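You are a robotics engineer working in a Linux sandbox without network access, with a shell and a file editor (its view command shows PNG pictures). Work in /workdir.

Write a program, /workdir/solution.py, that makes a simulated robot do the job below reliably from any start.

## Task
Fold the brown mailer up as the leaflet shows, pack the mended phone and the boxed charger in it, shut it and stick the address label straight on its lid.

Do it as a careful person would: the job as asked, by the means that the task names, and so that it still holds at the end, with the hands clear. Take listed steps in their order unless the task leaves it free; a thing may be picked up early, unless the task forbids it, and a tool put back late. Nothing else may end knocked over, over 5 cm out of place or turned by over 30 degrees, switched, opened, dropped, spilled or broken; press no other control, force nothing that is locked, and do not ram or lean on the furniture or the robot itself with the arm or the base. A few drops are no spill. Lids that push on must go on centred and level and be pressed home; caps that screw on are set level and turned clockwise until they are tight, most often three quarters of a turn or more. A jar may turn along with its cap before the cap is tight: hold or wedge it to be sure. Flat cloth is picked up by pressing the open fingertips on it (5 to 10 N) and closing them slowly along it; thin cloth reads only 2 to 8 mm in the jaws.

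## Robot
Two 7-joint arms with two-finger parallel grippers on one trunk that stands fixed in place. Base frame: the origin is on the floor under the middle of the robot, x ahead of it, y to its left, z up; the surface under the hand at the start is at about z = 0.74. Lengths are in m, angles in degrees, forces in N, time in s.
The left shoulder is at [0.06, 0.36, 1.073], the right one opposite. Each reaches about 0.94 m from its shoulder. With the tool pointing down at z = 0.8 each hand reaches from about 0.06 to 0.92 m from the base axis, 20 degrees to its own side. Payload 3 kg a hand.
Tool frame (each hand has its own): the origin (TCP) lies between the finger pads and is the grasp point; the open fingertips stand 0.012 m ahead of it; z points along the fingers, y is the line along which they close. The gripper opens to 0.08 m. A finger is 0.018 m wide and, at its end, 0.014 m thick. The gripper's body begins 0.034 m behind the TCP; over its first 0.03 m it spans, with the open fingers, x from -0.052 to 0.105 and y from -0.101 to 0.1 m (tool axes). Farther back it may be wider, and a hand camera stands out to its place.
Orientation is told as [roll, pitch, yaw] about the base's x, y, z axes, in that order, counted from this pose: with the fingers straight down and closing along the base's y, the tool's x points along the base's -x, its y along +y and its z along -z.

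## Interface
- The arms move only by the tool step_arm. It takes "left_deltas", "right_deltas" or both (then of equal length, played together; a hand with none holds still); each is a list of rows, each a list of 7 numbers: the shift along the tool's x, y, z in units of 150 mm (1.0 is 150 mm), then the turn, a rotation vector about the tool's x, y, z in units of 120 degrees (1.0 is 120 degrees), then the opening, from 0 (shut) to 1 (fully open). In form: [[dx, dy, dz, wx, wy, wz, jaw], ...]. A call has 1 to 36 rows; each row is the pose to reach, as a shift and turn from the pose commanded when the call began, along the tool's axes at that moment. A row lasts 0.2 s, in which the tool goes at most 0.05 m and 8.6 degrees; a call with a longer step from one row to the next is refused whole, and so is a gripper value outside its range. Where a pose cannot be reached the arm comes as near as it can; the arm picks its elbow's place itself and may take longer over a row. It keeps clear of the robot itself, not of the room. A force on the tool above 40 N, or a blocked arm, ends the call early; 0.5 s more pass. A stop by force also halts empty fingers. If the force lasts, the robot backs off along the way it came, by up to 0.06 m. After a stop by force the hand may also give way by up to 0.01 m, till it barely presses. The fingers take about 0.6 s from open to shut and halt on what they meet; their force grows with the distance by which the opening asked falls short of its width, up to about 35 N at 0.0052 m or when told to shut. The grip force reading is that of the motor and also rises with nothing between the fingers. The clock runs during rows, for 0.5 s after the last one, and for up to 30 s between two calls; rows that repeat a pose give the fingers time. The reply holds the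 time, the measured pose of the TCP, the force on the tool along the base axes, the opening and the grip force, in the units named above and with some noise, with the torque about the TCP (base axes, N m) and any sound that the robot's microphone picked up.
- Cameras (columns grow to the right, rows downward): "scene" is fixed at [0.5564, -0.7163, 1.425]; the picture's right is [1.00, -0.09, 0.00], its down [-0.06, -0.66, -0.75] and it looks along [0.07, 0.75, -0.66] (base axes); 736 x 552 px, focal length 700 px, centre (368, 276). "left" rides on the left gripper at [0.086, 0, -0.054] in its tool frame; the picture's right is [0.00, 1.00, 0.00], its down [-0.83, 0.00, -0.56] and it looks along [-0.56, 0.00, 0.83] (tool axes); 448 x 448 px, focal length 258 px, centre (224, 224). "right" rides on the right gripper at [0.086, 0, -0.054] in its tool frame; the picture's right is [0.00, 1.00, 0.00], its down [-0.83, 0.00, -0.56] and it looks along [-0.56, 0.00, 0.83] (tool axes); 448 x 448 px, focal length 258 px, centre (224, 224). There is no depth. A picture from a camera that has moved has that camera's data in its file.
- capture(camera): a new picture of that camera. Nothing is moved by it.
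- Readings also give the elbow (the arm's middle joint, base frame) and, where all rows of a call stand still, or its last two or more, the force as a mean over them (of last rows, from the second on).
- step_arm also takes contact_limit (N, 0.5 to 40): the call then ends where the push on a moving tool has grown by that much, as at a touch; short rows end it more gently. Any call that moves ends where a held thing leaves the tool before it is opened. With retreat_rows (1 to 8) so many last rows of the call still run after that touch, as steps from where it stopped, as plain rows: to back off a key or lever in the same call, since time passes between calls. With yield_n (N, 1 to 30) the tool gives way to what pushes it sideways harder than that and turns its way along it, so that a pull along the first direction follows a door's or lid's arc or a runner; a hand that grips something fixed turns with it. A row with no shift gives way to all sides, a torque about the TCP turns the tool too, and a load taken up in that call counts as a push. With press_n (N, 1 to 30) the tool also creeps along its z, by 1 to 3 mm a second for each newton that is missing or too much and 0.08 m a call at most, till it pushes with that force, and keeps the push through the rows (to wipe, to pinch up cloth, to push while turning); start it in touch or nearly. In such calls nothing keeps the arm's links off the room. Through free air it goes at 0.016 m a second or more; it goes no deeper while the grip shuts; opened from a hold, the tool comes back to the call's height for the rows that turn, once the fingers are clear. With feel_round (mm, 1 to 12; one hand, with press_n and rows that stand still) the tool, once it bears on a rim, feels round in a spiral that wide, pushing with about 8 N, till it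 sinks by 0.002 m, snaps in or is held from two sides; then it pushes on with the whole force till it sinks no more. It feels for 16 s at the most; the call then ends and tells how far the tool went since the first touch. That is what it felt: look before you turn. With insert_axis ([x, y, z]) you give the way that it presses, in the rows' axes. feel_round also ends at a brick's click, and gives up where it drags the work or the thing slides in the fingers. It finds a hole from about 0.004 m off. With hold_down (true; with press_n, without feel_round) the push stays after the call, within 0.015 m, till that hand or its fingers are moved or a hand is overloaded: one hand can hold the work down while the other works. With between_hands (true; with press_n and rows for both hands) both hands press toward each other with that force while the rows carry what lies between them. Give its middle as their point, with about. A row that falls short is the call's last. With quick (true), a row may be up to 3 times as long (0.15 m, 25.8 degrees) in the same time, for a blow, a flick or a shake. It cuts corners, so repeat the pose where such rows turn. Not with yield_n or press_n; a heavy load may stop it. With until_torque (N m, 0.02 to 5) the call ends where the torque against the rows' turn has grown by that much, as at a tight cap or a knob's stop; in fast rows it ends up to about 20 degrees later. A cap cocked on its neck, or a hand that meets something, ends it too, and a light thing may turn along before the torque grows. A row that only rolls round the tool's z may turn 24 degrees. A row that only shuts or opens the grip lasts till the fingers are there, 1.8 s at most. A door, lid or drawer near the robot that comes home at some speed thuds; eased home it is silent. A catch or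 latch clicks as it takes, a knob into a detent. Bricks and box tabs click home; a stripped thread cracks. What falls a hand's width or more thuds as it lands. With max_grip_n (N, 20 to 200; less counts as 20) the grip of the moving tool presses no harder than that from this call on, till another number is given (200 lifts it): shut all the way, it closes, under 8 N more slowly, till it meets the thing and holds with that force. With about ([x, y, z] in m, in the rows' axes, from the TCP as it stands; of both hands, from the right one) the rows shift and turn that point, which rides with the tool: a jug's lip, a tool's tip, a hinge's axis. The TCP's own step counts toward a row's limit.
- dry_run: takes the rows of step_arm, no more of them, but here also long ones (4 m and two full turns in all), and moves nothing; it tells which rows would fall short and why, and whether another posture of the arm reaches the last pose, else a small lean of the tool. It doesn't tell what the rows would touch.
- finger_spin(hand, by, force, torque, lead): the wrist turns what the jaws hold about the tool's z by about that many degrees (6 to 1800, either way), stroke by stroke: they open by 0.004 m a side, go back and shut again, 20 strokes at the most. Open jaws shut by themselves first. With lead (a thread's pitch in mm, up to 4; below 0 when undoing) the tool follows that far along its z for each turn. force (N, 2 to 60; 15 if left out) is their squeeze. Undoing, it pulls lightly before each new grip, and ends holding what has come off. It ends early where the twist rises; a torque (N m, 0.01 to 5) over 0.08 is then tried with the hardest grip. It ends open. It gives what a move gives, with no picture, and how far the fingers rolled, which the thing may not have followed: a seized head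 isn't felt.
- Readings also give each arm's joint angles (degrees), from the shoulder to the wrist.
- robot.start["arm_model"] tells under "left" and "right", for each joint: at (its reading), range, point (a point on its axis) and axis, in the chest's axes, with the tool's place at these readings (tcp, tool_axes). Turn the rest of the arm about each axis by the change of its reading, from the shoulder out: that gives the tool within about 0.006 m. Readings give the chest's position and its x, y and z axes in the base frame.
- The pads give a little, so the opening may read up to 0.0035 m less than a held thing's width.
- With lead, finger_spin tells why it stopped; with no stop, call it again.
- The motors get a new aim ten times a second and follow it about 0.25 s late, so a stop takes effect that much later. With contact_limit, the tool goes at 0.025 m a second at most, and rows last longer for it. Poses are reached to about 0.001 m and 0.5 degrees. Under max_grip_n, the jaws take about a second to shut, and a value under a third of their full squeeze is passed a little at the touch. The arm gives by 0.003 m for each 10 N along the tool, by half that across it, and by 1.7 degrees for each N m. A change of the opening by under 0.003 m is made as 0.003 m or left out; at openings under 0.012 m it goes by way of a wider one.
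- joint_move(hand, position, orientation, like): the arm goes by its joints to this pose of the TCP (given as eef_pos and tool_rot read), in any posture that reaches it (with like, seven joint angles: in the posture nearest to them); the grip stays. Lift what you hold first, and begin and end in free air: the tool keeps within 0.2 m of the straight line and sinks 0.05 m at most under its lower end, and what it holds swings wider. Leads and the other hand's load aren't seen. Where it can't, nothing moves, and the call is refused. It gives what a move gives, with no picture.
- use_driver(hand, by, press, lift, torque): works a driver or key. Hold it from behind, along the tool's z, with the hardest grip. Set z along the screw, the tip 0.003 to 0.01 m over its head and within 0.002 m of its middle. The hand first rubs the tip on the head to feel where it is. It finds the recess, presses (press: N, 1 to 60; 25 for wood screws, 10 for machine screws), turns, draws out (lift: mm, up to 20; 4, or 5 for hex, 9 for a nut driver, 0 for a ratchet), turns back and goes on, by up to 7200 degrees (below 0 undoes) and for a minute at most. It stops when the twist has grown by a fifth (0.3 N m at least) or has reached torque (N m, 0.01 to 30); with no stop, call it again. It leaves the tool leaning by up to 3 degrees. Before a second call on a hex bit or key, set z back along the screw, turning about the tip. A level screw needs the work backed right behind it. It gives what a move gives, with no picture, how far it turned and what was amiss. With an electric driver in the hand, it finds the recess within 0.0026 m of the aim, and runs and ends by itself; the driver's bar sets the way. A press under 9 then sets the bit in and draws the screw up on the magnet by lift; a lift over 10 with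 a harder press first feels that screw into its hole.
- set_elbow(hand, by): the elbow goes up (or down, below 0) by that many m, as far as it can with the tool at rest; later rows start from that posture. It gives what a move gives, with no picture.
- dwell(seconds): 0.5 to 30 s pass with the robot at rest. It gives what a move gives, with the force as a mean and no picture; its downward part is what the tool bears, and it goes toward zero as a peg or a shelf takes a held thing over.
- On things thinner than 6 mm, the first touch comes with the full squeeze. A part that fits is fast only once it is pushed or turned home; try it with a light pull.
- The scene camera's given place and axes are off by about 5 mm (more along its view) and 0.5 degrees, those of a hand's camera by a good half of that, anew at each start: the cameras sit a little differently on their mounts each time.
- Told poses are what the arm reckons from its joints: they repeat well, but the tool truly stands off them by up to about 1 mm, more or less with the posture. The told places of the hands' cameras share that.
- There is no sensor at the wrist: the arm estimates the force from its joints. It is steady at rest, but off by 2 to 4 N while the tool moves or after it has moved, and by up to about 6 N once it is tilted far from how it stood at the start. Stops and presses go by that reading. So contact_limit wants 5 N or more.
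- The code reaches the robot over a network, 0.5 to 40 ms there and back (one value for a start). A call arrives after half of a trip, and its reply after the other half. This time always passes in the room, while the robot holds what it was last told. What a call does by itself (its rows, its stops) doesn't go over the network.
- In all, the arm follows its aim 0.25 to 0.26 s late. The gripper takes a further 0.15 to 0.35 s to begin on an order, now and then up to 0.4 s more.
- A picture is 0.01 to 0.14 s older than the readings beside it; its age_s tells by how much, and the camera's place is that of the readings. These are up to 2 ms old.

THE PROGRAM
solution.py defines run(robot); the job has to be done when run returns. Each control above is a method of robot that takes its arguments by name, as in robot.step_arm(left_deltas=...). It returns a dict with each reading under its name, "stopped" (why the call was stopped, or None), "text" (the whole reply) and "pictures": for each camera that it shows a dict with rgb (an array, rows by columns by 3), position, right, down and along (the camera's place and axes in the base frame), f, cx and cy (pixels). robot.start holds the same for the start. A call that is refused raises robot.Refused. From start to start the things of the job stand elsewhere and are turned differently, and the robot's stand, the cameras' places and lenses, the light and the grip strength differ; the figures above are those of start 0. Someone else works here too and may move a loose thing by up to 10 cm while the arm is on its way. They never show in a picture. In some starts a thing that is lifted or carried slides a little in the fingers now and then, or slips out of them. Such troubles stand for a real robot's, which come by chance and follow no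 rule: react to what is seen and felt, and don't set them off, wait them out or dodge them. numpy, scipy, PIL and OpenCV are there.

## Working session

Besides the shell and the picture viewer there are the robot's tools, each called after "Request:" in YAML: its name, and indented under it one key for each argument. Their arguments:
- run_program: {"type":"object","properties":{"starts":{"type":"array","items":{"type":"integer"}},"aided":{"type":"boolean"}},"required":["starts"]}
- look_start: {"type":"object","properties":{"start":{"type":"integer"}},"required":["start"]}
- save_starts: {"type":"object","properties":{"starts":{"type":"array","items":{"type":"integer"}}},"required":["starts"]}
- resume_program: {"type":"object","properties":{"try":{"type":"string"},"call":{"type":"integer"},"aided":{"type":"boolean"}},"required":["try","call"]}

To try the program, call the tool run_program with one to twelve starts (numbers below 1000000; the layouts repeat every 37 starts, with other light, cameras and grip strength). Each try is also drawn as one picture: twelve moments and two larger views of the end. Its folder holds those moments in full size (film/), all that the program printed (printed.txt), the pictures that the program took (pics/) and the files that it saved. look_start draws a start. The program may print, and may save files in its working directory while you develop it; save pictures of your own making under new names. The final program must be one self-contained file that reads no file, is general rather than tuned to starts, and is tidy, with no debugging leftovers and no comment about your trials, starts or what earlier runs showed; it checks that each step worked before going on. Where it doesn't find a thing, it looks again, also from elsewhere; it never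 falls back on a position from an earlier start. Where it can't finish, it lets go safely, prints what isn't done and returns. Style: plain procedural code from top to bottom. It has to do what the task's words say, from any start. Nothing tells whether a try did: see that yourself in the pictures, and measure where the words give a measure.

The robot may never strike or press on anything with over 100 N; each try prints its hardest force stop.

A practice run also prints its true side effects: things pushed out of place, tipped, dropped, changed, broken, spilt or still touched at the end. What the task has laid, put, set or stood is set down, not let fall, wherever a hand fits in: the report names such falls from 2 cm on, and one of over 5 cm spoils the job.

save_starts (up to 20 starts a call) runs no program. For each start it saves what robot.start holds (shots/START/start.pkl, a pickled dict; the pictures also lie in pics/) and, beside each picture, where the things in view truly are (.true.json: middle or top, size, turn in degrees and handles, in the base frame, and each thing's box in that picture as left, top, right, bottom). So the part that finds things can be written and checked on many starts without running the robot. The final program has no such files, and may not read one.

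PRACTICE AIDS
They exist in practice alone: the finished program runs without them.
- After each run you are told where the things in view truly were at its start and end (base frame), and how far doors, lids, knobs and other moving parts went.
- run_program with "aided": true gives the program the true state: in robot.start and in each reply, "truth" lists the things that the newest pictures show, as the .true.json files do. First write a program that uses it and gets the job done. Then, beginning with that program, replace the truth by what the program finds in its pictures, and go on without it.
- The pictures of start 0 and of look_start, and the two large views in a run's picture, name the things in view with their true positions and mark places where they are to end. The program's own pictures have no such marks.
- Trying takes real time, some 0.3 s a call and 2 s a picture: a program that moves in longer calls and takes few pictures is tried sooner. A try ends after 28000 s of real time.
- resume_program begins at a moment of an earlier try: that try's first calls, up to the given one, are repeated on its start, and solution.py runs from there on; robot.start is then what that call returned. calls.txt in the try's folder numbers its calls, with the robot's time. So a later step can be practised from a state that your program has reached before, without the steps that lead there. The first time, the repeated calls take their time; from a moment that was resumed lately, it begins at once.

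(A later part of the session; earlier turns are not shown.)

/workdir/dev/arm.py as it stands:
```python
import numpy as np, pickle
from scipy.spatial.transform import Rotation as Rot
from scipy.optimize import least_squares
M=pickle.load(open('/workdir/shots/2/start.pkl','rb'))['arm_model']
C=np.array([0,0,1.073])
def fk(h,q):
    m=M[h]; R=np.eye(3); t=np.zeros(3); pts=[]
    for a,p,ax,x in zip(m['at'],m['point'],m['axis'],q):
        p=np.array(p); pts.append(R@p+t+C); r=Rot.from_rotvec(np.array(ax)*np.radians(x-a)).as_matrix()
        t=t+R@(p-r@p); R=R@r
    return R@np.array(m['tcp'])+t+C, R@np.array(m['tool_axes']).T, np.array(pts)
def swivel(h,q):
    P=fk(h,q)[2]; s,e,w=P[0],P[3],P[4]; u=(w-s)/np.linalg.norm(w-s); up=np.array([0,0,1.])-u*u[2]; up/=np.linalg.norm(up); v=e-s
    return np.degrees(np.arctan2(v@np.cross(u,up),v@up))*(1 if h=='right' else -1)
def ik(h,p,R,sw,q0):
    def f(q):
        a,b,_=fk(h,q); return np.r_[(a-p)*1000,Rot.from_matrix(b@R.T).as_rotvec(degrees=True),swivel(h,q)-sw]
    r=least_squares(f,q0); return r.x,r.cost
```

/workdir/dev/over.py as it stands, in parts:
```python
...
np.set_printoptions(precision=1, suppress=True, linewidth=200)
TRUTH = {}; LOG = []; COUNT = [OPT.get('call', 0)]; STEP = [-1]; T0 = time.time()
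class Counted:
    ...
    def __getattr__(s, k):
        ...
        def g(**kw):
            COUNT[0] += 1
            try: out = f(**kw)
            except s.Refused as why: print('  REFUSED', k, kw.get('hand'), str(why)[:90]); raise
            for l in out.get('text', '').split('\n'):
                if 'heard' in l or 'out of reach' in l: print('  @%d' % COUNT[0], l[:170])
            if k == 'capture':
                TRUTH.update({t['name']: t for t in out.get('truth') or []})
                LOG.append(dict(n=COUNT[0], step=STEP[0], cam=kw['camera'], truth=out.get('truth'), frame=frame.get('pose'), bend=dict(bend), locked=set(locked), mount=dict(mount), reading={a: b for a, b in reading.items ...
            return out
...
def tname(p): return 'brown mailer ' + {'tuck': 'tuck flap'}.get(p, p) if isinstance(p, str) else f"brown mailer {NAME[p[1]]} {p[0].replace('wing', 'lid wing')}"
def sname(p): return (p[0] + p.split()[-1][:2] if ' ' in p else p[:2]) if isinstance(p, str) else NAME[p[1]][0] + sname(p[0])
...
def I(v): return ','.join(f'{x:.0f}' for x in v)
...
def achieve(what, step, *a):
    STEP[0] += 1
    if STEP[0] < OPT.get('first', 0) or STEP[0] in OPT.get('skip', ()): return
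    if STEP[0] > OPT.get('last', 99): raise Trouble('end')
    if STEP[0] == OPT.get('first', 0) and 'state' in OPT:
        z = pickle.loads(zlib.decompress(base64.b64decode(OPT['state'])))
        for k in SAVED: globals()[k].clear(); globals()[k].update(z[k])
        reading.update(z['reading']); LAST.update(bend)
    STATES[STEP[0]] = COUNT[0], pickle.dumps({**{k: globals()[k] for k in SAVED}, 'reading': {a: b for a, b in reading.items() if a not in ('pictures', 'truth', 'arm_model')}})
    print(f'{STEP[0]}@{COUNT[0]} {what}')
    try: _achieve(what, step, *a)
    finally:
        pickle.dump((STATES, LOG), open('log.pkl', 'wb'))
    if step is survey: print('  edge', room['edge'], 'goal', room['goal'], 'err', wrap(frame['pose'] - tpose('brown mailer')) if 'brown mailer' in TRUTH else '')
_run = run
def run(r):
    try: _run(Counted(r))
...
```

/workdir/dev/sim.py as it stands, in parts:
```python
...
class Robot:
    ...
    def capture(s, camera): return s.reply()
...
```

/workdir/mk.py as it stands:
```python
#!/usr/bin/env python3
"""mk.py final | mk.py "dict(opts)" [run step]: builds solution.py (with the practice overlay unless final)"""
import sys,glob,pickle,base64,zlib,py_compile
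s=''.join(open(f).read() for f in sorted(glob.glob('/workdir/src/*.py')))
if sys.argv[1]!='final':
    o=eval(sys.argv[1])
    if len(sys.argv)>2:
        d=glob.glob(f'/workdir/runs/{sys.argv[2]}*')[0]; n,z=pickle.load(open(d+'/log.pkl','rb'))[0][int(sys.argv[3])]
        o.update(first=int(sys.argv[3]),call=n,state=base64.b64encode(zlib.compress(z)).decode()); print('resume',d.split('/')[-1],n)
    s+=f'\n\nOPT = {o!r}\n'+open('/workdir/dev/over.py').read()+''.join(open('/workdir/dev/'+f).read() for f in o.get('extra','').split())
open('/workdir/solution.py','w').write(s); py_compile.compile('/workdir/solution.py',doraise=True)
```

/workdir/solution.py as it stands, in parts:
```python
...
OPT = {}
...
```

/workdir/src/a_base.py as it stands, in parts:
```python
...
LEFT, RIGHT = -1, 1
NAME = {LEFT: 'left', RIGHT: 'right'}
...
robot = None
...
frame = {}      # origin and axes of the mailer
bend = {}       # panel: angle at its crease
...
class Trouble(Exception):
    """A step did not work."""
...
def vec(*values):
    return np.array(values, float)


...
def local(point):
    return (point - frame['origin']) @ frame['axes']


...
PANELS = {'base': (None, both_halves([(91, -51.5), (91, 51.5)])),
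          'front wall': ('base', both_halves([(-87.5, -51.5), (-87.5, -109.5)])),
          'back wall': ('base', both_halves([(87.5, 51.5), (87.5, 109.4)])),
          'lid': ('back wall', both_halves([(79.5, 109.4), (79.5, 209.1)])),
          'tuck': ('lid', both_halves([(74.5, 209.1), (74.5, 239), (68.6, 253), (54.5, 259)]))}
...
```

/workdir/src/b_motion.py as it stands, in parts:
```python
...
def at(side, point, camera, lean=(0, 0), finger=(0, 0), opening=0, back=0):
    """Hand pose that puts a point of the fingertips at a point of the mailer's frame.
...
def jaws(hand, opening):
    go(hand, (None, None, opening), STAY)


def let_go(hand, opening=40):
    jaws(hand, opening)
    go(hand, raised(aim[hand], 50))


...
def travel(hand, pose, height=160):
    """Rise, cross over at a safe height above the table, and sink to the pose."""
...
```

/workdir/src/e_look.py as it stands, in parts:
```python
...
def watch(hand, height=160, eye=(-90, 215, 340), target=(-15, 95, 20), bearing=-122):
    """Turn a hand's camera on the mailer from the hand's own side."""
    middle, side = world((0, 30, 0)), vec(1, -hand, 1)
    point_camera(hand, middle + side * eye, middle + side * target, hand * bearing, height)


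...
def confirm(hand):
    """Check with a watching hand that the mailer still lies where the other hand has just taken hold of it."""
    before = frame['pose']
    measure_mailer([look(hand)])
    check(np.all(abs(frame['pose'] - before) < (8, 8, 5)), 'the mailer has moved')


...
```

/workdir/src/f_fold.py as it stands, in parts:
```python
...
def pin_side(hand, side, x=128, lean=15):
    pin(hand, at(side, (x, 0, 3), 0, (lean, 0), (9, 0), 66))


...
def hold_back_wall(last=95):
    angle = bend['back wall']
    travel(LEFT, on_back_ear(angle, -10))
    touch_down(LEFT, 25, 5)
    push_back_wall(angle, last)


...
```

```bash
cd /workdir && cat src/g_lid.py src/h_run.py
```

```text
# ---------------------------------------------------------------- the lid

def on_lid(angle, along, out=0, x=0):
    """Point that far along the lid from its crease and that far off its inner face. The angle is 0 upright, 90 shut."""
    return vec(x, 52.4 - along * sin(angle) - out * cos(angle), 59.5 + along * cos(angle) - out * sin(angle))


def grip_flap(side, holding):
    """Slide the fingers over a flap and shut them. holding(opening, back) is the hand's pose."""
    travel(side, holding(36, 35), 240)
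    go(side, holding(36, 0), step=10)
    jaws(side, 0)
    check(gap(side) > 1, 'the flap is not in the fingers')


def crease_wing(side):
    def holding(angle, opening=0, back=0):
        return at(side, on_lid(bend['lid'], 63, 32 * sin(angle), 79.5 + 32 * cos(angle)), -angle, (25, -angle), opening=opening, back=back)
    start = bend.get(('wing', side), 0)
    pin_wall_top(-side)
    grip_flap(side, lambda *fingers: holding(start, *fingers))
    go(side, *[holding(a) for a in np.linspace(start, 112, 15)], *[STAY] * 10)
    go(side, *[holding(a) for a in range(104, 59, -8)])
    jaws(side, 24)
    go(side, holding(64, 24, 50))
    verify({('wing', side): 62}, 16, 240)


def holding_tuck(lid, lean, opening=0, back=0):
    """The right hand's pose on the tuck flap, which leans that far towards the robot."""
    return at(RIGHT, on_lid(lid, 99.7, x=25) + 26 * vec(0, -sin(lean), cos(lean)), 0, (lean, -90), opening=opening, back=back)


def swing_lid(far, rest):
    """Take the lid by its tuck flap to (angle of the lid, lean of the flap), and let go of it where it will rest."""
    start = bend['lid'], bend['lid'] + bend.get('tuck', 0)
    grip_flap(RIGHT, lambda *fingers: holding_tuck(*start, *fingers))
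    go(RIGHT, *[holding_tuck(*angles) for angles in np.linspace(start, far, 22)], *[STAY] * 14)
    go(RIGHT, *[holding_tuck(*angles) for angles in np.linspace(far, rest, 8)])
    jaws(RIGHT, 36)
    go(RIGHT, holding_tuck(*rest, 36, 50))


def bend_lid_back():
    """Crease the tuck flap, and with that bend the lid back out of the way."""
    pin_wall_top(LEFT)
    swing_lid((-106, 20), (-62, 10))
    verify({'lid': -62, 'tuck': 70}, 16, 240)


def stand_lid_up():
    pin_wall_top(LEFT, -44, 25)
    swing_lid((18, 73), (4, 68))
    verify({'lid': 3, 'tuck': 66}, 14, 240)


def beside_lid(side, x, y, z, lean):
    return at(side, (x, y, z), -7, (lean, -7), (-9, 0))


def guide_wings_in():
    """Push both wings inward and swing the lid down till they are inside the box. The left hand goes on holding it."""
    def both(*way, **options):
        move({side: [beside_lid(side, *point) for point in way] for side in NAME}, **options)
    for side in NAME:
        travel(side, beside_lid(side, 135, 20, 112, 28), 230)
    both((108, 20, 112, 28), (77, 20, 112, 28), step=8)
    both((77, 10, 97, 28), (77, -4, 87, 28), (77, -15, 75, 28), (95, -23, 72, 10), (95, -32, 63, 10), step=3)
    go(RIGHT, beside_lid(RIGHT, 100, -32, 80, 10), beside_lid(RIGHT, 150, -32, 160, 10), step=12)


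def tuck_in():
    """Clamp the tuck flap under the lid, steer it behind the front wall and press the lid home."""
    def on_top(angle):
        return on_lid(angle, 68, -1.5, 40)
    def holding(angle, lean, opening):
        return at(RIGHT, on_top(angle), 0, (lean, -90), (0, -opening / 2), opening)
    def clamp(angle, tuck):
        span = on_top(angle) - on_lid(angle, 99.7 + 30 * cos(tuck) + 1.5 * sin(tuck), 30 * sin(tuck) - 1.5 * cos(tuck), 40)
        return holding(angle, np.degrees(np.arctan2(span[2], span[1])), np.linalg.norm(span))
    travel(RIGHT, raised(holding(52, 0, 80), 12), 190)
    go(RIGHT, holding(52, 0, 80), step=4)
    go(RIGHT, *[clamp(52, tuck) for tuck in range(55, 121, 5)], *[STAY] * 3)
    go(LEFT, beside_lid(LEFT, 100, -32, 80, 10), beside_lid(LEFT, 170, -32, 160, 10), step=12)
    go(RIGHT, *[clamp(a, 120) for a in range(54, 65, 2)], *[holding(*p) for p in np.linspace((64, 28, 40), (72, 8, 80), 10)])
    go(RIGHT, *[holding(a, 8, 80) for a in (74, 77, 80, 83, 86, 87, 88, 89, 90, 91)], *[STAY] * 8)
    go(RIGHT, raised(aim[RIGHT], 60), step=10)


def shut_lid():
    guide_wings_in()
    bend.update({'lid': 48, ('wing', LEFT): 90, ('wing', RIGHT): 90})
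    watch(RIGHT, 200)
    measure_mailer([look(RIGHT)])
    tuck_in()
    bend['tuck'] = 90
    verify({'lid': 90}, 4, 200)


# ---------------------------------------------------------------- the label

def holding_label(pose, y, z, opening=0, tilt=55):
    """The right hand's pose at a point of the label's middle line, the label lying at that pose."""
    rotation = spin(pose[2]) @ turn((1, 0, 0), tilt) @ spin(-180) @ DOWN @ turn((0, 1, 0), room['slant'])
    return placed((0, y, z), pose) - 12 * rotation[:, 2], rotation, opening


def take_label():
    """Pinch the label's free end and peel it off the feeder."""
    middle = placed((0, 10, 75), places_of['label'])
    point_camera(RIGHT, middle + vec(0, -25, 210), middle, -90)
    pose = find([look(RIGHT)], LABEL, places_of['label'], (40, 40))
    if pose is None:
        locate(LABEL)
        raise Trouble('the feeder has moved')
    places_of['label'] = pose
    for room['slant'] in (0, -20, 20, -40, 40):
        if cross(RIGHT, *holding_label(pose, -58, 150)[:2]):
            break
    else:
        raise Trouble('the label is out of reach')
    bite = 15 - 9 * abs(sin(room['slant']))
    go(RIGHT, holding_label(pose, -58, 150, 26), *[holding_label(pose, -58, z, 26) for z in (100, 85, 77.5)])
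    go(RIGHT, holding_label(pose, bite - 38, 77.5, 26), holding_label(pose, bite - 38, 79.5, 26), step=8)
    jaws(RIGHT, 0)
    go(RIGHT, holding_label(pose, bite - 22, 131), step=4)


def lay_label():
    """Lay the label on the lid from its far end on, hold it there and draw the fingers out."""
    def holding(laid, opening=0, by=(0, 0, 0)):
        point = vec(0, 36 - laid - (62 - laid) * sin(55), 62 + (62 - laid) * cos(55)) + by
        return holding_label(vec(*world((22 + point[0], 0, 0))[:2], frame['pose'][2]), *point[1:], opening)
    travel(RIGHT, holding(0, 0, (0, 2, 14)), 190)
    confirm(LEFT)
    go(RIGHT, holding(0, 0, (0, 1, 3)), holding(5), holding(38), step=2)
    travel(LEFT, at(LEFT, (-22, 25, 72), 60, (35, 60), (9, 0)), 190)
    touch_down(LEFT, 22, 6)
    hold_down(LEFT, 10)
    go(RIGHT, holding(38, 8, (0, 0, 2)), STAY, STAY)
    go(RIGHT, holding(38, 8, (0, -12, 1)), holding(38, 8, (0, -35, 1)), step=2)
    go(RIGHT, holding(38, 8, (60, -45, 80)))


def stick_label():
    take_label()
    lay_label()
    inspect(height=190)


def press_label():
    overlook(LEFT)
    travel(RIGHT, at(RIGHT, (22, 28, 76), 0))
    for y in (28, 9, -10, -28):
        go(RIGHT, at(RIGHT, (22, y, 78), 0), at(RIGHT, (22, y, 70), 0), step=8)
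        touch_down(RIGHT, 14, 6)
        go(RIGHT, *[STAY] * 5, press_n=10)
        go(RIGHT, raised(aim[RIGHT], 20), step=8)
        aim[RIGHT] = (*measured(RIGHT), 0)
    inspect()


# ---------------------------------------------------------------- the job

def withdraw():
    """Let go of whatever the hands hold and lift them off the work."""
    for hand in NAME:
        aim[hand] = (*measured(hand), aim[hand][2])
        try:
            if aim[hand][2] < gap(hand) - 1:
                jaws(hand, min(80, gap(hand) + 20))
            rise(hand, 200)
        except Trouble as trouble:
            print(f'The {NAME[hand]} hand did not come clear: {trouble}')


def achieve(what, step, *arguments):
    """Do a step, and do it again from a fresh look if it goes wrong."""
    for attempt in range(4):
        try:
            if attempt and frame:
                inspect([panel for panel in bend if panel not in locked], 240)
            return step(*arguments)
        except Trouble as trouble:
            print(f'Could not {what}: {trouble}')
            withdraw()
    raise Trouble(what)


def run(the_robot):
    global robot
    robot = the_robot
    reading.update(robot.start)
    for hand in NAME:
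        aim[hand] = (*measured(hand), min(80, gap(hand)))
    steps = [('find the things', survey),
             ('make room', clear_the_way),
             ('fold the first back ear', fold_first_ear),
             ('slide the mailer to its place', slide_mailer),
             ('fold the second back ear', fold_second_ear),
             ('lift the front wall', kink_front_wall),
             ('fold the front wall', fold_front_wall),
             ('fold the right front ear', fold_front_ear, RIGHT),
             ('fold the left front ear', fold_front_ear, LEFT),
             ('raise the back wall', raise_back_wall)]
    for side in (RIGHT, LEFT):
        steps += [(f'fold the {NAME[side]} inner wall', fold_inner_wall, side),
                  (f'raise the {NAME[side]} outer wall', raise_outer_wall, side),
                  (f'lock the {NAME[side]} side', lock_side, side)]
    steps += [('crease the left wing', crease_wing, LEFT),
              ('crease the right wing', crease_wing, RIGHT),
              ('crease the tuck flap', bend_lid_back),
              ('pack the charger', pack, CHARGER, -90, 7, 3, 66),
              ('pack the phone', pack, PHONE, 0, 8, 22, 56),
              ('stand the lid up', stand_lid_up),
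              ('shut the lid', shut_lid),
              ('stick the label on', stick_label),
              ('press the label down', press_label)]
    for index, step in enumerate(steps):
        try:
            achieve(*step)
        except Trouble:
            print('Not done:', ', '.join(what for what, *_ in steps[index:]))
            return
    print('The mailer is folded, packed, shut and labelled.')
src/ complete draft written. ./mk.py "dict(last=5,trace='kink',show='fwa')" [run step] builds with overlay dev/over.py (resume: prints call number); ./mk.py final = clean build.
```

```bash
cd /workdir && ./mk.py "{}"
```

```text
(no output)
```

Request:
run_program:
  starts: [2]
  aided: true

```text
start 2: the program ran to its end; ended at 471 s after 296 calls; force stops 1, the hardest at 40 N; side effects: none; picture: runs/055_start2/film.png
truly, at the start (base frame, m): brown mailer middle [0.515, -0.114, 0.741], turned -87.0 degrees; mended phone middle [0.464, 0.164, 0.748], turned -140.0 degrees; brown mailer inside top [0.519, -0.114, 0.743], turned -87.0 degrees; boxed charger middle [0.675, 0.098, 0.749], turned -34.0 degrees; address label middle [0.684, -0.37, 0.815], turned -94.0 degrees; brown mailer right inner wall middle [0.524, -0.298, 0.741], turned to -0.0 degrees (shut 90.0, open 0.0); brown mailer right wall top middle [0.522, -0.266, 0.741], turned to -0.0 degrees (shut 90.0, open 0.0); brown mailer right outer wall middle [0.521, -0.234, 0.741], turned to -0.0 degrees (shut 90.0, open 0.0); label feeder middle [0.729, -0.374, 0.777], turned -94.0 degrees; brown mailer right back ear middle [0.599, -0.22, 0.741], turned to 0.0 degrees (shut 90.0, open 0.0); keypad middle [0.615, 0.37, 0.756], turned -90.0 degrees; brown mailer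 right front ear middle [0.441, -0.228, 0.741], turned to -0.0 degrees (shut 90.0, open 0.0); brown mailer right lid wing middle [0.68, -0.207, 0.741], turned to 0.0 degrees (shut 90.0, open 0.0); brown mailer left lid wing middle [0.67, -0.006, 0.741], turned to 0.0 degrees (shut 90.0, open 0.0); brown mailer left inner wall middle [0.507, 0.07, 0.741], turned to -0.0 degrees (shut 90.0, open 0.0); brown mailer left back ear middle [0.589, -0.001, 0.741], turned to 0.0 degrees (shut 90.0, open 0.0)
truly, at the end (base frame, m): brown mailer middle [0.515, -0.011, 0.78], turned -89.0 degrees; mended phone middle [0.568, 0.254, 0.748], turned -140.0 degrees; brown mailer inside top [0.519, -0.011, 0.778], turned -89.0 degrees; boxed charger middle [0.697, 0.157, 0.749], turned -30.0 degrees; address label middle [0.684, -0.37, 0.815], turned -94.0 degrees; brown mailer right inner wall middle [0.562, -0.121, 0.821], turned to 90.9 degrees (shut 90.0, open 0.0); brown mailer right wall top middle [0.55, -0.143, 0.81], turned to 11.6 degrees (shut 90.0, open 0.0); keypad middle [0.615, 0.37, 0.756], turned -90.0 degrees; brown mailer right front ear middle [0.517, -0.097, 0.823], turned to 93.5 degrees (shut 90.0, open 0.0); brown mailer left inner wall middle [0.514, 0.173, 0.781], turned to -0.0 degrees (shut 90.0, open 0.0); earpiece middle [0.535, 0.37, 0.754], turned -90.0 degrees; label feeder middle [0.729, -0.374, 0.777], turned -94.0 degrees; brown mailer right outer wall middle [0.532, -0.122, 0.794], turned to 46.1 degrees (shut 90.0, open 0.0); brown mailer left front ear middle [0.515, 0.075, 0.824], turned to 93.1 degrees (shut 90.0, open 0.0); brown mailer left wall top middle [0.514, 0.141, 0.781], turned to 0.8 degrees (shut 90.0, open 0.0); display module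 middle [0.46, 0.37, 0.754], turned 90.0 degrees
truly, parts that move: brown mailer right inner wall turns from 90 (shut) to 0 (open) degrees: -0 at the start, -0 to 154.9 on the way, 90.9 at the end; brown mailer right wall top turns from 90 (shut) to 0 (open) degrees: -0 at the start, -0 to 25.3 on the way, 11.6 at the end; brown mailer right outer wall turns from 90 (shut) to 0 (open) degrees: -0 at the start, -0.2 to 89.7 on the way, 46.1 at the end; brown mailer right back ear turns from 90 (shut) to 0 (open) degrees: 0 at the start, 0 to 172 on the way, 87.9 at the end; brown mailer right front ear turns from 90 (shut) to 0 (open) degrees: -0 at the start, -78.8 to 172 on the way, 93.5 at the end; brown mailer right lid wing turns from 90 (shut) to 0 (open) degrees: 0 at the start, -0.2 to 1.4 on the way, 1.4 at the end; brown mailer left lid wing turns from 90 (shut) to 0 (open) degrees: 0 at the start, 0 to 1.3 on the way, 1 at the end; brown mailer left inner wall turns from 90 (shut) to 0 (open) degrees: -0 at the start, -0 to -0 on the way, -0 at the end
0@0 find the things
  edge 354.0 goal [495. -20. -90.] err [-0.  -0.3 -0.2]
1@12 make room
2@53 fold the first back ear
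  v rbea=88
3@77 slide the mailer to its place
4@90 fold the second back ear
  v lbea=88
5@114 lift the front wall
  v fwa=24
6@134 fold the front wall
  v fwa=94 lfea=-40 rfea=-40
7@151 fold the right front ear
  c fwa=84
  v rfea=94
8@171 fold the left front ear
  v lfea=93
9@191 raise the back wall
  v lbea=83
10@211 fold the right inner wall
  c bwa=45
  v rwto=12 riwa=92
11@237 raise the right outer wall
  v rowa=47
12@261 lock the right side
  c bwa=93
Could not lock the right side: stopped (right hand): the force on the tool passed its limit at 40 N (the readings are from after the stop); the commanded pose is now the measured one
  v ERR[-20.1  -0.9  -1. ] LOST tilt48 lbea=86(-40) rbea=88(-40) rowa=46(60) rwto=12(-40)
  v ERR[-20.1  -0.9  -1. ] LOST tilt48 rowa=46(60) rwto=12(-40)
Could not lock the right side: the mailer is not seen
  v ERR[-20.1  -0.9  -1. ] LOST tilt48 fwa=84(140) rbea=88(40) rowa=46(70) riwa=91(30)
  v ERR[-20.1  -0.9  -1. ] LOST tilt48 rowa=46(70) rwto=12(-40) riwa=91(25)
Could not lock the right side: the mailer is not seen
  v ERR[-20.1  -0.9  -1. ] LOST tilt48 fwa=84(140) rbea=88(35) rowa=46(70) riwa=91(25)
  v ERR[-20.1  -0.9  -1. ] LOST tilt48 rfea=94(105) rowa=46(70) rwto=12(-40) riwa=91(25)
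Could not lock the right side: the mailer is not seen
Not done: lock the right side, fold the left inner wall, raise the left outer wall, lock the left side, crease the left wing, crease the right wing, crease the tuck flap, pack the charger, pack the phone, stand the lid up, shut the lid, stick the label on, press the label down
real 518 s
```

```bash
cd /workdir && ls runs/055_start2 && sed -n 258,285p runs/055_start2/calls.txt | cut -c1-260; ls runs/055_start2/pics | tail -30; cat mont.py; cat dev/fold.py | sed -n '/def hold_back_wall/,$p'
```

```text
calls.txt
film
film.png
log.pkl
pics
printed.txt
solution.py
258 421.2 s joint_move
259 422.3 s step_arm
260 422.3 s capture
261 422.3 s capture
262 425.2 s joint_move
263 427.3 s step_arm
264 430.5 s step_arm
265 434.2 s step_arm
266 435.7 s step_arm
267 435.8 s capture
268 437.4 s joint_move
269 438.7 s step_arm
270 439.4 s step_arm
271 440.3 s step_arm
272 441.2 s step_arm
273 443.8 s joint_move
274 444.9 s joint_move
275 444.9 s capture
276 445.0 s capture
277 448.3 s joint_move
278 450.2 s joint_move
279 450.2 s capture
280 450.2 s capture
281 453.6 s joint_move
282 455.5 s joint_move
283 455.5 s capture
284 455.5 s capture
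285 458.8 s joint_move
301_left.json
301_left.png
302_right.json
302_right.png
309_right.json
309_right.png
317_left.json
317_left.png
318_right.json
318_right.png
321_left.json
321_left.png
322_right.json
322_right.png
325_left.json
325_left.png
326_right.json
326_right.png
330_left.json
330_left.png
331_right.json
331_right.png
334_left.json
334_left.png
335_right.json
335_right.png
338_left.json
338_left.png
339_right.json
339_right.png
import sys
from PIL import Image
def mont(files,out,cols,scale=1.0):
    ims=[Image.open(f).convert('RGB') for f in files]
    ims=[i.resize((int(i.width*scale),int(i.height*scale)),Image.LANCZOS) for i in ims]
    w=max(i.width for i in ims);h=max(i.height for i in ims)
    rows=(len(ims)+cols-1)//cols
    M=Image.new('RGB',(w*cols,h*rows))
    for k,i in enumerate(ims): M.paste(i,((k%cols)*w,(k//cols)*h))
    M.save(out)
if __name__=='__main__':
    mont(sys.argv[4:],sys.argv[1],int(sys.argv[2]),float(sys.argv[3]))
def hold_back_wall(angle=47):
    travel(LEFT, on_back_ear(angle, -10))
    touch_down(LEFT, 25, 5)
    state('touch')
    push_back_wall_upright(angle)


def beside_box(side, x, z, lean=0):
    """Pose that pushes a side panel inward. The left hand leans forward, clear of the upright lid."""
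    if side == RIGHT:
        return at(side, (x, 0, z), 0, (lean, 0), (-9, 0), 70)
    return at(side, (x, -41, z), 0, (np.hypot(lean, 20), np.degrees(np.arctan2(-20, lean))), (-9, 13))


def flip_inner_wall(side):
    def pusher(out, z, lean=0):
        return beside_box(side, 155.6 + out, z, lean)
    lift_edge(side, pusher, 56)
    go(side, *[pusher(42 * cos(a), 3 + 42 * sin(a), (a - 90) / 3.5) for a in range(100, 161, 10)], pusher(-35.6, 18, 21))
    touch_down(side, 10, 8)
    hold_down(side, 30)
    state('170')


def lift_outer_wall(side):
    def pusher(out, z):
        return beside_box(side, 91 + out, z)
    lift_edge(side, pusher, 66, run_up=48)
    go(side, *[(None, None, None)] * 8)
    go(side, pusher(59, 40), pusher(84, 40), step=10)
    state('rest')


def roll_side(side, y=-12):
    def on_inner(angle, height):
        hinge = vec(np.interp(angle, (235, 270), (90, 84.5)), np.interp(angle, (235, 270), (66, 62)))
        span = vec(93, height) - hinge - 35 * vec(cos(angle), sin(angle)) - 1.5 * vec(sin(angle), -cos(angle))
        return clamp(93, height, np.degrees(np.arctan2(-span[1], span[0])), np.hypot(*span))
    def clamp(x, z, lean, opening):
        return at(side, (x, y, z), -90, (lean, 0), (0, -opening / 2), opening)
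    travel(side, clamp(162, 62, 35, 80))
    go(side, clamp(140, 28, 35, 80), clamp(120, 36, 35, 80), clamp(93, 45, 35, 80), step=8)
    state('90')
    go(side, *[clamp(93, 45, 35, o) for o in (70, 60, 52, 52)])
    go(side, *[on_inner(*p) for p in np.linspace((185, 45), (230, 35), 10)])
    fine('230', side)
    mark('230')
    if side == RIGHT:
        ease_back_wall(5)
        fine('eased', side)
    go(side, *[on_inner(*p) for p in np.linspace((230, 35), (268, 27), 9)])
    fine('268', side)
    go(side, at(side, (88, y, 27), -90, opening=7), (None, None, None))
    jaws(side, 11)
    go(side, raised(aim[side], -7))
    fine('squeezed', side)


def lock_side(side):
    roll_side(side)
    mark('rolled')
    for _ in range(3):
        for opening, newtons in ((11, 20), (0, 10), (10, 30)):
            go(side, *[(None, None, opening)] * 10, press_n=newtons, hold_down=True)
            fine('pressed', side)
        if 'click' in reading['text']:
            break
    jaws(side, 30)
    go(side, raised(aim[side], 70))
    fine('rest', side)


def pin_wall_top(side, y=-30, lean=20):
    travel(side, at(side, (88, y, 68), -90, (lean, -90), (9, 46.5), 80))
    touch_down(side, 14, 8)
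    hold_down(side, 25)


def ease_back_wall(degrees):
    place = measured(LEFT)[0]
    go(LEFT, *[(None, None, None)] * 8, press_n=7, insert_axis=list(map(float, aim[LEFT][1].T @ vec(0, 0, -1))))
    print('   unloaded', (measured(LEFT)[0] - place) @ frame['axes'], force(LEFT) @ frame['axes'])
    fine('unloaded', RIGHT)
    go(LEFT, (aim[LEFT][0] + frame['axes'] @ vec(0, 45.6, 37) * np.radians(degrees), None, None), (None, None, None), step=1)
    print('   eased', (measured(LEFT)[0] - place) @ frame['axes'], force(LEFT) @ frame['axes'])
```

```bash
cd /workdir && ls runs/ | tail -12 | tr '\n' ' '; sed -n '/^def run/,$p' runs/047*/solution.py | head -70; python3 mont.py view/a.png 3 0.9 runs/055_start2/pics/{301_left,302_right,309_right}.png; ls runs/055_start2/film
```

```text
047_start2 048_start2 049_start2 050_start2 051_start2 052_start2 053_start2 054_start1 054_start15 054_start28 054_start8 055_start2 def run(the_robot):
    start(Counted(the_robot, 261))
    try:
        true_frame()
        hold_back_wall()
        travel(RIGHT, at(RIGHT,(50,-52.6,38),0,(12,-10),opening=40)); jaws(RIGHT,0); let_go(RIGHT)
        mark('held'); true_frame()
        lock_side(RIGHT)
        mark('locked'); true_frame()
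        pin_wall_top(RIGHT)
        go(LEFT, raised(aim[LEFT], 40))
        mark('left'); true_frame()
        flip_inner_wall(LEFT)
        lift_outer_wall(LEFT)
        mark('lock'); true_frame()
        lock_side(LEFT)
        mark('wings'); true_frame()
        crease_wing(LEFT)
        travel(LEFT, at(LEFT,(200,-60,200),-90),240)
        go(RIGHT,raised(aim[RIGHT],10)); stand_clear(RIGHT); pin_wall_top(LEFT)
        mark('wing2'); true_frame()
        crease_wing(RIGHT)
        mark('tuck'); true_frame()
        crease_tuck(RIGHT)
    except Trouble as t: print("TROUBLE", t)
00_0s.png
01_32s.png
02_57s.png
03_80s.png
04_102s.png
05_127s.png
06_161s.png
07_202s.png
08_251s.png
09_314s.png
10_392s.png
11_471s.png
```

View /workdir/view/a.png

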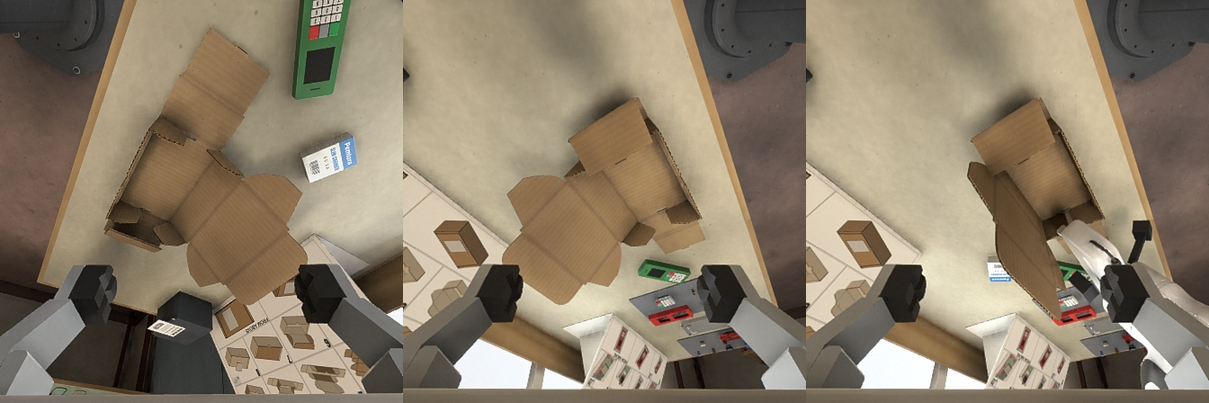

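```bash
cd /workdir && sed -n '/^def travel/,/^def [a-z]/p' dev/core.py; cat dev/play.py | head -60; grep -n "def " dev/sim.py dev/kin.py dev/arm.py; sed -n 1,12p runs/047*/printed.txt | cut -c1-250
```

```text
def travel(hand, pose, height=150):
    """Rise, cross over at a safe height above the table, and sink to the pose."""
    level = max(frame['origin'][2] + height, pose[0][2])
    go(hand, raised(aim[hand], max(0, level - aim[hand][0][2])), (None, None, pose[2]))
    above = raised(pose, level - pose[0][2])
    cross(hand, *above[:2])
    easing = [raised(pose, by) for by in (30, 16, 7, 2) if pose[0][2] + by < level]
    return go(hand, above, *easing, pose)


def start(the_robot):
import sys,time; sys.path.insert(0,'/workdir/dev')
import sim
for f in ('core','dbg','x','fold','lid'): exec(compile(open(f'/workdir/dev/{f}.py').read(),f,'exec'))
STRICT=False
def begin(st=None,**kw):
    r=sim.Robot(st,**kw); start(r); true_frame(); return r
EARS={"front wall":(87,87),**{f"{a} {b} ear":(90,90 if b=="back" else 95) for a in("left","right") for b in("front","back")}}
HALF={"front wall":89,"back wall":89,**{f"right {b}":90 for b in("front ear","back ear","outer wall","wall top","inner wall")}}
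BOX={**HALF,**{f"left {b}":90 for b in("front ear","back ear","outer wall","wall top","inner wall")}}
exec(sys.argv[1])
dev/sim.py:6:def rect(x0, x1, y0, y1): return [(x0, y0), (x1, y0), (x1, y1), (x0, y1)]
dev/sim.py:21:def box(x0, x1, y0, y1, z0, z1): return [(x, y, z) for x in (x0, x1) for y in (y0, y1) for z in (z0, z1)]
dev/sim.py:22:def cyl(r, z0, z1, cx=0, cy=0): return [(cx + r * np.cos(a), cy + r * np.sin(a), z) for a in np.arange(12) * np.pi / 6 for z in (z0, z1)]
dev/sim.py:28:def build(mu_t, mu_c, mu_f):
dev/sim.py:30:    def geom(name, pts, o=(0, 0, 0), extra=''):
dev/sim.py:38:    def panel(n, po):
dev/sim.py:61:    def __init__(s, state=None, at=(.52, -.06, -90), mu_t=.6, mu_c=.55, mu_f=.6, angles=None, lock=None):
dev/sim.py:79:    def put(s, n, p, R): s.d.joint(n).qpos[:] = [*p, *Rot.from_matrix(R).as_quat(scalar_first=True)]
dev/sim.py:80:    def save(s, name):
dev/sim.py:83:    def pose(s, h): b = s.d.body(h); return b.xpos.copy(), b.xmat.reshape(3, 3).copy()
dev/sim.py:84:    def run(s, T, goal=None, lim=40, F0=None):
dev/sim.py:118:    def log(s):
dev/sim.py:123:    def contacts(s, lim=1.):
dev/sim.py:126:    def truth(s):
dev/sim.py:131:    def reply(s, stopped=None):
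dev/sim.py:137:    def capture(s, camera): return s.reply()
dev/sim.py:138:    def joint_move(s, hand, position, orientation, like):
dev/sim.py:141:    def dwell(s, seconds): s.run(min(seconds, 4)); return s.reply()
dev/sim.py:142:    def step_arm(s, left_deltas=None, right_deltas=None, contact_limit=None, press_n=None, hold_down=False, insert_axis=None, max_grip_n=None):
dev/sim.py:169:    def snap(s, tag='', **kw): s.frames.append(render(s.m, s.d, tag, **{**s.view, **kw}))
dev/sim.py:170:    def sheet(s, most=16, cols=4, f="/workdir/view/a.png"):
dev/sim.py:174:def render(m, d, tag, az, el, c, w, size=(400, 300), frame=None):
dev/kin.py:6:def move(ways, step=40., swing=8., **o):
dev/kin.py:12:def cross(h,p,R): aim[h]=(p,R,aim[h][2])
dev/kin.py:13:def state(*a,**k): pass
dev/kin.py:15:def measured(h): return aim[h][:2]
dev/kin.py:16:def force(h): return np.zeros(3)
dev/kin.py:18:    def dwell(s,**k): return {}
dev/kin.py:28:def hull(p,R,o): return np.r_[H,[(x,s*(y+o/2),z) for v in sim.FING.values() for x,y,z in v for s in (1,-1)]]@R.T+p
dev/arm.py:6:def fk(h,q):
dev/arm.py:12:def swivel(h,q):
dev/arm.py:15:def ik(h,p,R,sw,q0):
dev/arm.py:16:    def f(q):
touch: bwa=47 fwa=84 lbea=88 lfea=93 riwa=92 rwto=10 | d=(-1,-1,2) dyaw=0 tilt=0 |  sw 61 69  
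90: bwa=93 fwa=84 lbea=91 lfea=93 riwa=92 rwto=10 | d=(-1,-1,1) dyaw=0 tilt=0 | L[-1 -1 17] sw 57 69  
held: bwa=93 fwa=84 lbea=91 lfea=93 riwa=92 rwto=10 | d=(-1,-1,1) dyaw=0 tilt=0 | L[-2 -2 18] sw 57 69  
== held @280
90: fwa=88 lbea=92 lfea=93 rfea=94 riwa=84 rlwi=-3 rowa=86 rwto=7 | d=(0,0,2) dyaw=0 tilt=0 | L[-3 -1 19] R[8 0 0] sw 57 76  
230 rowa=90.3 rwto=15.7 riwa=126.5 rfea=94.2 bwa=91.7 fwa=87.7 sum 232.5 [ 81.  -11.5  49.2] gap 26.0 [0. 1. 0.] [-1. -1.]
== 230 @291
   unloaded [-1.  -0.1  0.7] [-2.  -2.1  7.5]
unloaded rowa=88.3 rwto=15.6 riwa=126.6 rfea=91.8 bwa=91.5 fwa=87.7 sum 230.5 [ 81.7 -11.4  49.4] gap 26.5 [2. 1. 0.] [-1.  0.]
   eased [-1.2  3.4  2.9] [-1.3 -2.4  4.9]
eased rowa=88.2 rwto=15.6 riwa=126.5 rfea=91.8 bwa=87.7 fwa=87.7 sum 230.3 [ 81.7 -11.4  49.4] gap 26.5 [2. 0. 0.] [-1.  0.]
268 rowa=90.5 rwto=36.9 riwa=130.1 rfea=90.1 bwa=87.7 fwa=87.7 sum 257.5 [ 84.4 -11.1  42.7] gap 14.3 [-7.  0.  9.] [-1.  0.]
```

```bash
cd /workdir && python3 - <<'E'
s=open('dev/over.py').read()
s=s.replace("""            if k == 'capture':
""","""            if k != 'capture': CALLS.append((COUNT[0], k, {a: b for a, b in out.items() if a not in ('pictures', 'truth')}))
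            if out.get('stopped') and 'as much as was asked' not in out['stopped'] and frame:
                for h in NAME:
                    print(f"  STOP@{COUNT[0]} {NAME[h][0]} tcp[{I(local(vec(*out[NAME[h] + '_eef_pos']) * 1000))}] F[{I(vec(*out[NAME[h] + '_wrist_force']) @ frame['axes'])}] q[{I(out[NAME[h] + '_joint angles'])}]")
                if OPT.get('strict'):
                    for c in ('scene', 'left', 'right'): s.r.capture(camera=c)
                    COUNT[0] += 3
            if k == 'capture':
""")
s=s.replace("LOG = [];","LOG = []; CALLS = [];").replace("(STATES, LOG)","(STATES, LOG, CALLS)")
s=s.replace("""_run = run
""","""_withdraw = withdraw; FAILS = [0]
def withdraw():
    FAILS[0] += 1
    if FAILS[0] >= OPT.get('strict', 99):
        print('   T', ' '.join(f"{sname(p)}={t['now']:.0f}" for t in sum([robot.capture(camera=c).get('truth') or [] for c in ('scene',)], []) for p in PANELS if tname(p) == t['name'] and abs(t['now']) > 2))
        for c in ('left', 'right'): robot.capture(camera=c)
        raise Trouble('strict')
    _withdraw()
_run = run
""")
open('dev/over.py','w').write(s)
E
./mk.py "dict(strict=1,trace='lock_side travel roll_side',show='fwa bwa rowa riwa rwto',cams=('left','right'))" 055 12
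```

```text
resume 055_start2 261
```

Request:
resume_program:
  try: "055_start2"
  call: 261
  aided: true

```text
start 2: the program ran to its end; ended at 437 s after 15 calls; force stops 1, the hardest at 40 N; side effects: parcel left back ear is still touched; picture: runs/056_start2/film.png
truly, at the start (base frame, m): brown mailer middle [0.515, -0.114, 0.741], turned -87.0 degrees; mended phone middle [0.464, 0.164, 0.748], turned -140.0 degrees; brown mailer inside top [0.519, -0.114, 0.743], turned -87.0 degrees; boxed charger middle [0.675, 0.098, 0.749], turned -34.0 degrees; address label middle [0.684, -0.37, 0.815], turned -94.0 degrees; brown mailer right inner wall middle [0.524, -0.298, 0.741], turned to -0.0 degrees (shut 90.0, open 0.0); brown mailer right wall top middle [0.522, -0.266, 0.741], turned to -0.0 degrees (shut 90.0, open 0.0); brown mailer right outer wall middle [0.521, -0.234, 0.741], turned to -0.0 degrees (shut 90.0, open 0.0); label feeder middle [0.729, -0.374, 0.777], turned -94.0 degrees; brown mailer right back ear middle [0.599, -0.22, 0.741], turned to 0.0 degrees (shut 90.0, open 0.0); keypad middle [0.615, 0.37, 0.756], turned -90.0 degrees; brown mailer right front ear middle [0.441, -0.228, 0.741], turned to -0.0 degrees (shut 90.0, open 0.0); brown mailer right lid wing middle [0.68, -0.207, 0.741], turned to 0.0 degrees (shut 90.0, open 0.0); brown mailer left lid wing middle [0.67, -0.006, 0.741], turned to 0.0 degrees (shut 90.0, open 0.0); brown mailer left inner wall middle [0.507, 0.07, 0.741], turned to -0.0 degrees (shut 90.0, open 0.0); brown mailer left back ear middle [0.589, -0.001, 0.741], turned to 0.0 degrees (shut 90.0, open 0.0)
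truly, at the end (base frame, m): brown mailer middle [0.496, -0.012, 0.741], turned -89.0 degrees; mended phone middle [0.568, 0.254, 0.748], turned -140.0 degrees; brown mailer inside top [0.5, -0.012, 0.743], turned -89.0 degrees; boxed charger middle [0.697, 0.157, 0.749], turned -30.0 degrees; brown mailer left back ear middle [0.525, 0.077, 0.77], turned to 87.0 degrees (shut 90.0, open 0.0); brown mailer left outer wall middle [0.494, 0.108, 0.742], turned to 0.6 degrees (shut 90.0, open 0.0); brown mailer left wall top middle [0.493, 0.14, 0.742], turned to 0.8 degrees (shut 90.0, open 0.0); brown mailer left front ear middle [0.462, 0.074, 0.771], turned to 93.2 degrees (shut 90.0, open 0.0); brown mailer left lid wing middle [0.552, 0.09, 0.85], turned to 1.0 degrees (shut 90.0, open 0.0); brown mailer left inner wall middle [0.493, 0.172, 0.743], turned to -0.0 degrees (shut 90.0, open 0.0); brown mailer tuck flap middle [0.559, -0.011, 0.924], turned to -0.0 degrees (shut 90.0, open 0.0); brown mailer right inner wall middle [0.498, -0.122, 0.804], turned to 90.9 degrees (shut 90.0, open 0.0); brown mailer right lid wing middle [0.556, -0.112, 0.85], turned to -0.5 degrees (shut 90.0, open 0.0); brown mailer lid middle [0.554, -0.011, 0.849], turned to -0.0 degrees (shut 90.0, open 0.0); brown mailer back wall middle [0.549, -0.011, 0.771], turned to 86.4 degrees (shut 90.0, open 0.0); brown mailer right front ear middle [0.465, -0.098, 0.771], turned to 93.6 degrees (shut 90.0, open 0.0)
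truly, parts that move: brown mailer right inner wall turns from 90 (shut) to 0 (open) degrees: -0 at the start, -0 to 154.9 on the way, 90.9 at the end; brown mailer right wall top turns from 90 (shut) to 0 (open) degrees: -0 at the start, -0 to 25.3 on the way, 11.6 at the end; brown mailer right outer wall turns from 90 (shut) to 0 (open) degrees: -0 at the start, -0.2 to 89.7 on the way, 46.7 at the end; brown mailer right back ear turns from 90 (shut) to 0 (open) degrees: 0 at the start, 0 to 172 on the way, 87.2 at the end; brown mailer right front ear turns from 90 (shut) to 0 (open) degrees: -0 at the start, -78.8 to 172 on the way, 93.6 at the end; brown mailer right lid wing turns from 90 (shut) to 0 (open) degrees: 0 at the start, -0.5 to 1.2 on the way, -0.5 at the end; brown mailer left lid wing turns from 90 (shut) to 0 (open) degrees: 0 at the start, 0 to 1.3 on the way, 1 at the end; brown mailer left inner wall turns from 90 (shut) to 0 (open) degrees: -0 at the start, -0 to -0 on the way, -0 at the end
12@261 lock the right side
    travel:252 fwa=84.3 bwa=43.3 d=-1,0,-0 t0 L[1,-4,1]g80 R[-0,-0,-1]g80
  c bwa=93
  STOP@270 l tcp[-131,12,60] F[0,-2,3] q[-42,52,65,138,-116,48,109]
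  STOP@270 r tcp[59,-45,171] F[0,0,0] q[-54,48,85,140,-63,46,-11]
Could not lock the right side: stopped (right hand): the force on the tool passed its limit at 40 N (the readings are from after the stop); the commanded pose is now the measured one
   T lbea=87 lfea=93 riwa=91 bwa=87 rfea=94
Not done: lock the right side, fold the left inner wall, raise the left outer wall, lock the left side, crease the left wing, crease the right wing, crease the tuck flap, pack the charger, pack the phone, stand the lid up, shut the lid, stick the label on, press the label down
real 461 s
```

```bash
cd /workdir && python3 - <<'E'
s=open('src/f_fold.py').read()
s=s.replace("""        hold_back_wall()
        bend['back wall'] = 92
        confirm(RIGHT)
        travel(RIGHT, at(RIGHT, (50, -52.6, 38), 0, (12, -10), opening=40))
        jaws(RIGHT, 0)
        let_go(RIGHT)
""","""        square_front_wall()
        hold_back_wall()
        bend['back wall'] = 92
        confirm(RIGHT)
""")
s=s.replace("""def lock_side(side):""","""def square_front_wall():
    \"\"\"Set the front wall just short of upright, where its ears let the side walls pass.\"\"\"
    pin_side(LEFT, LEFT)
    travel(RIGHT, at(RIGHT, (50, -52.6, 38), 0, (12, -10), opening=40))
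    jaws(RIGHT, 0)
    let_go(RIGHT)
    bend['front wall'] = 88
    watch(RIGHT)


def lock_side(side):""")
open('src/f_fold.py','w').write(s)
E
./mk.py "dict(strict=1)"
```

```text
(no output)
```

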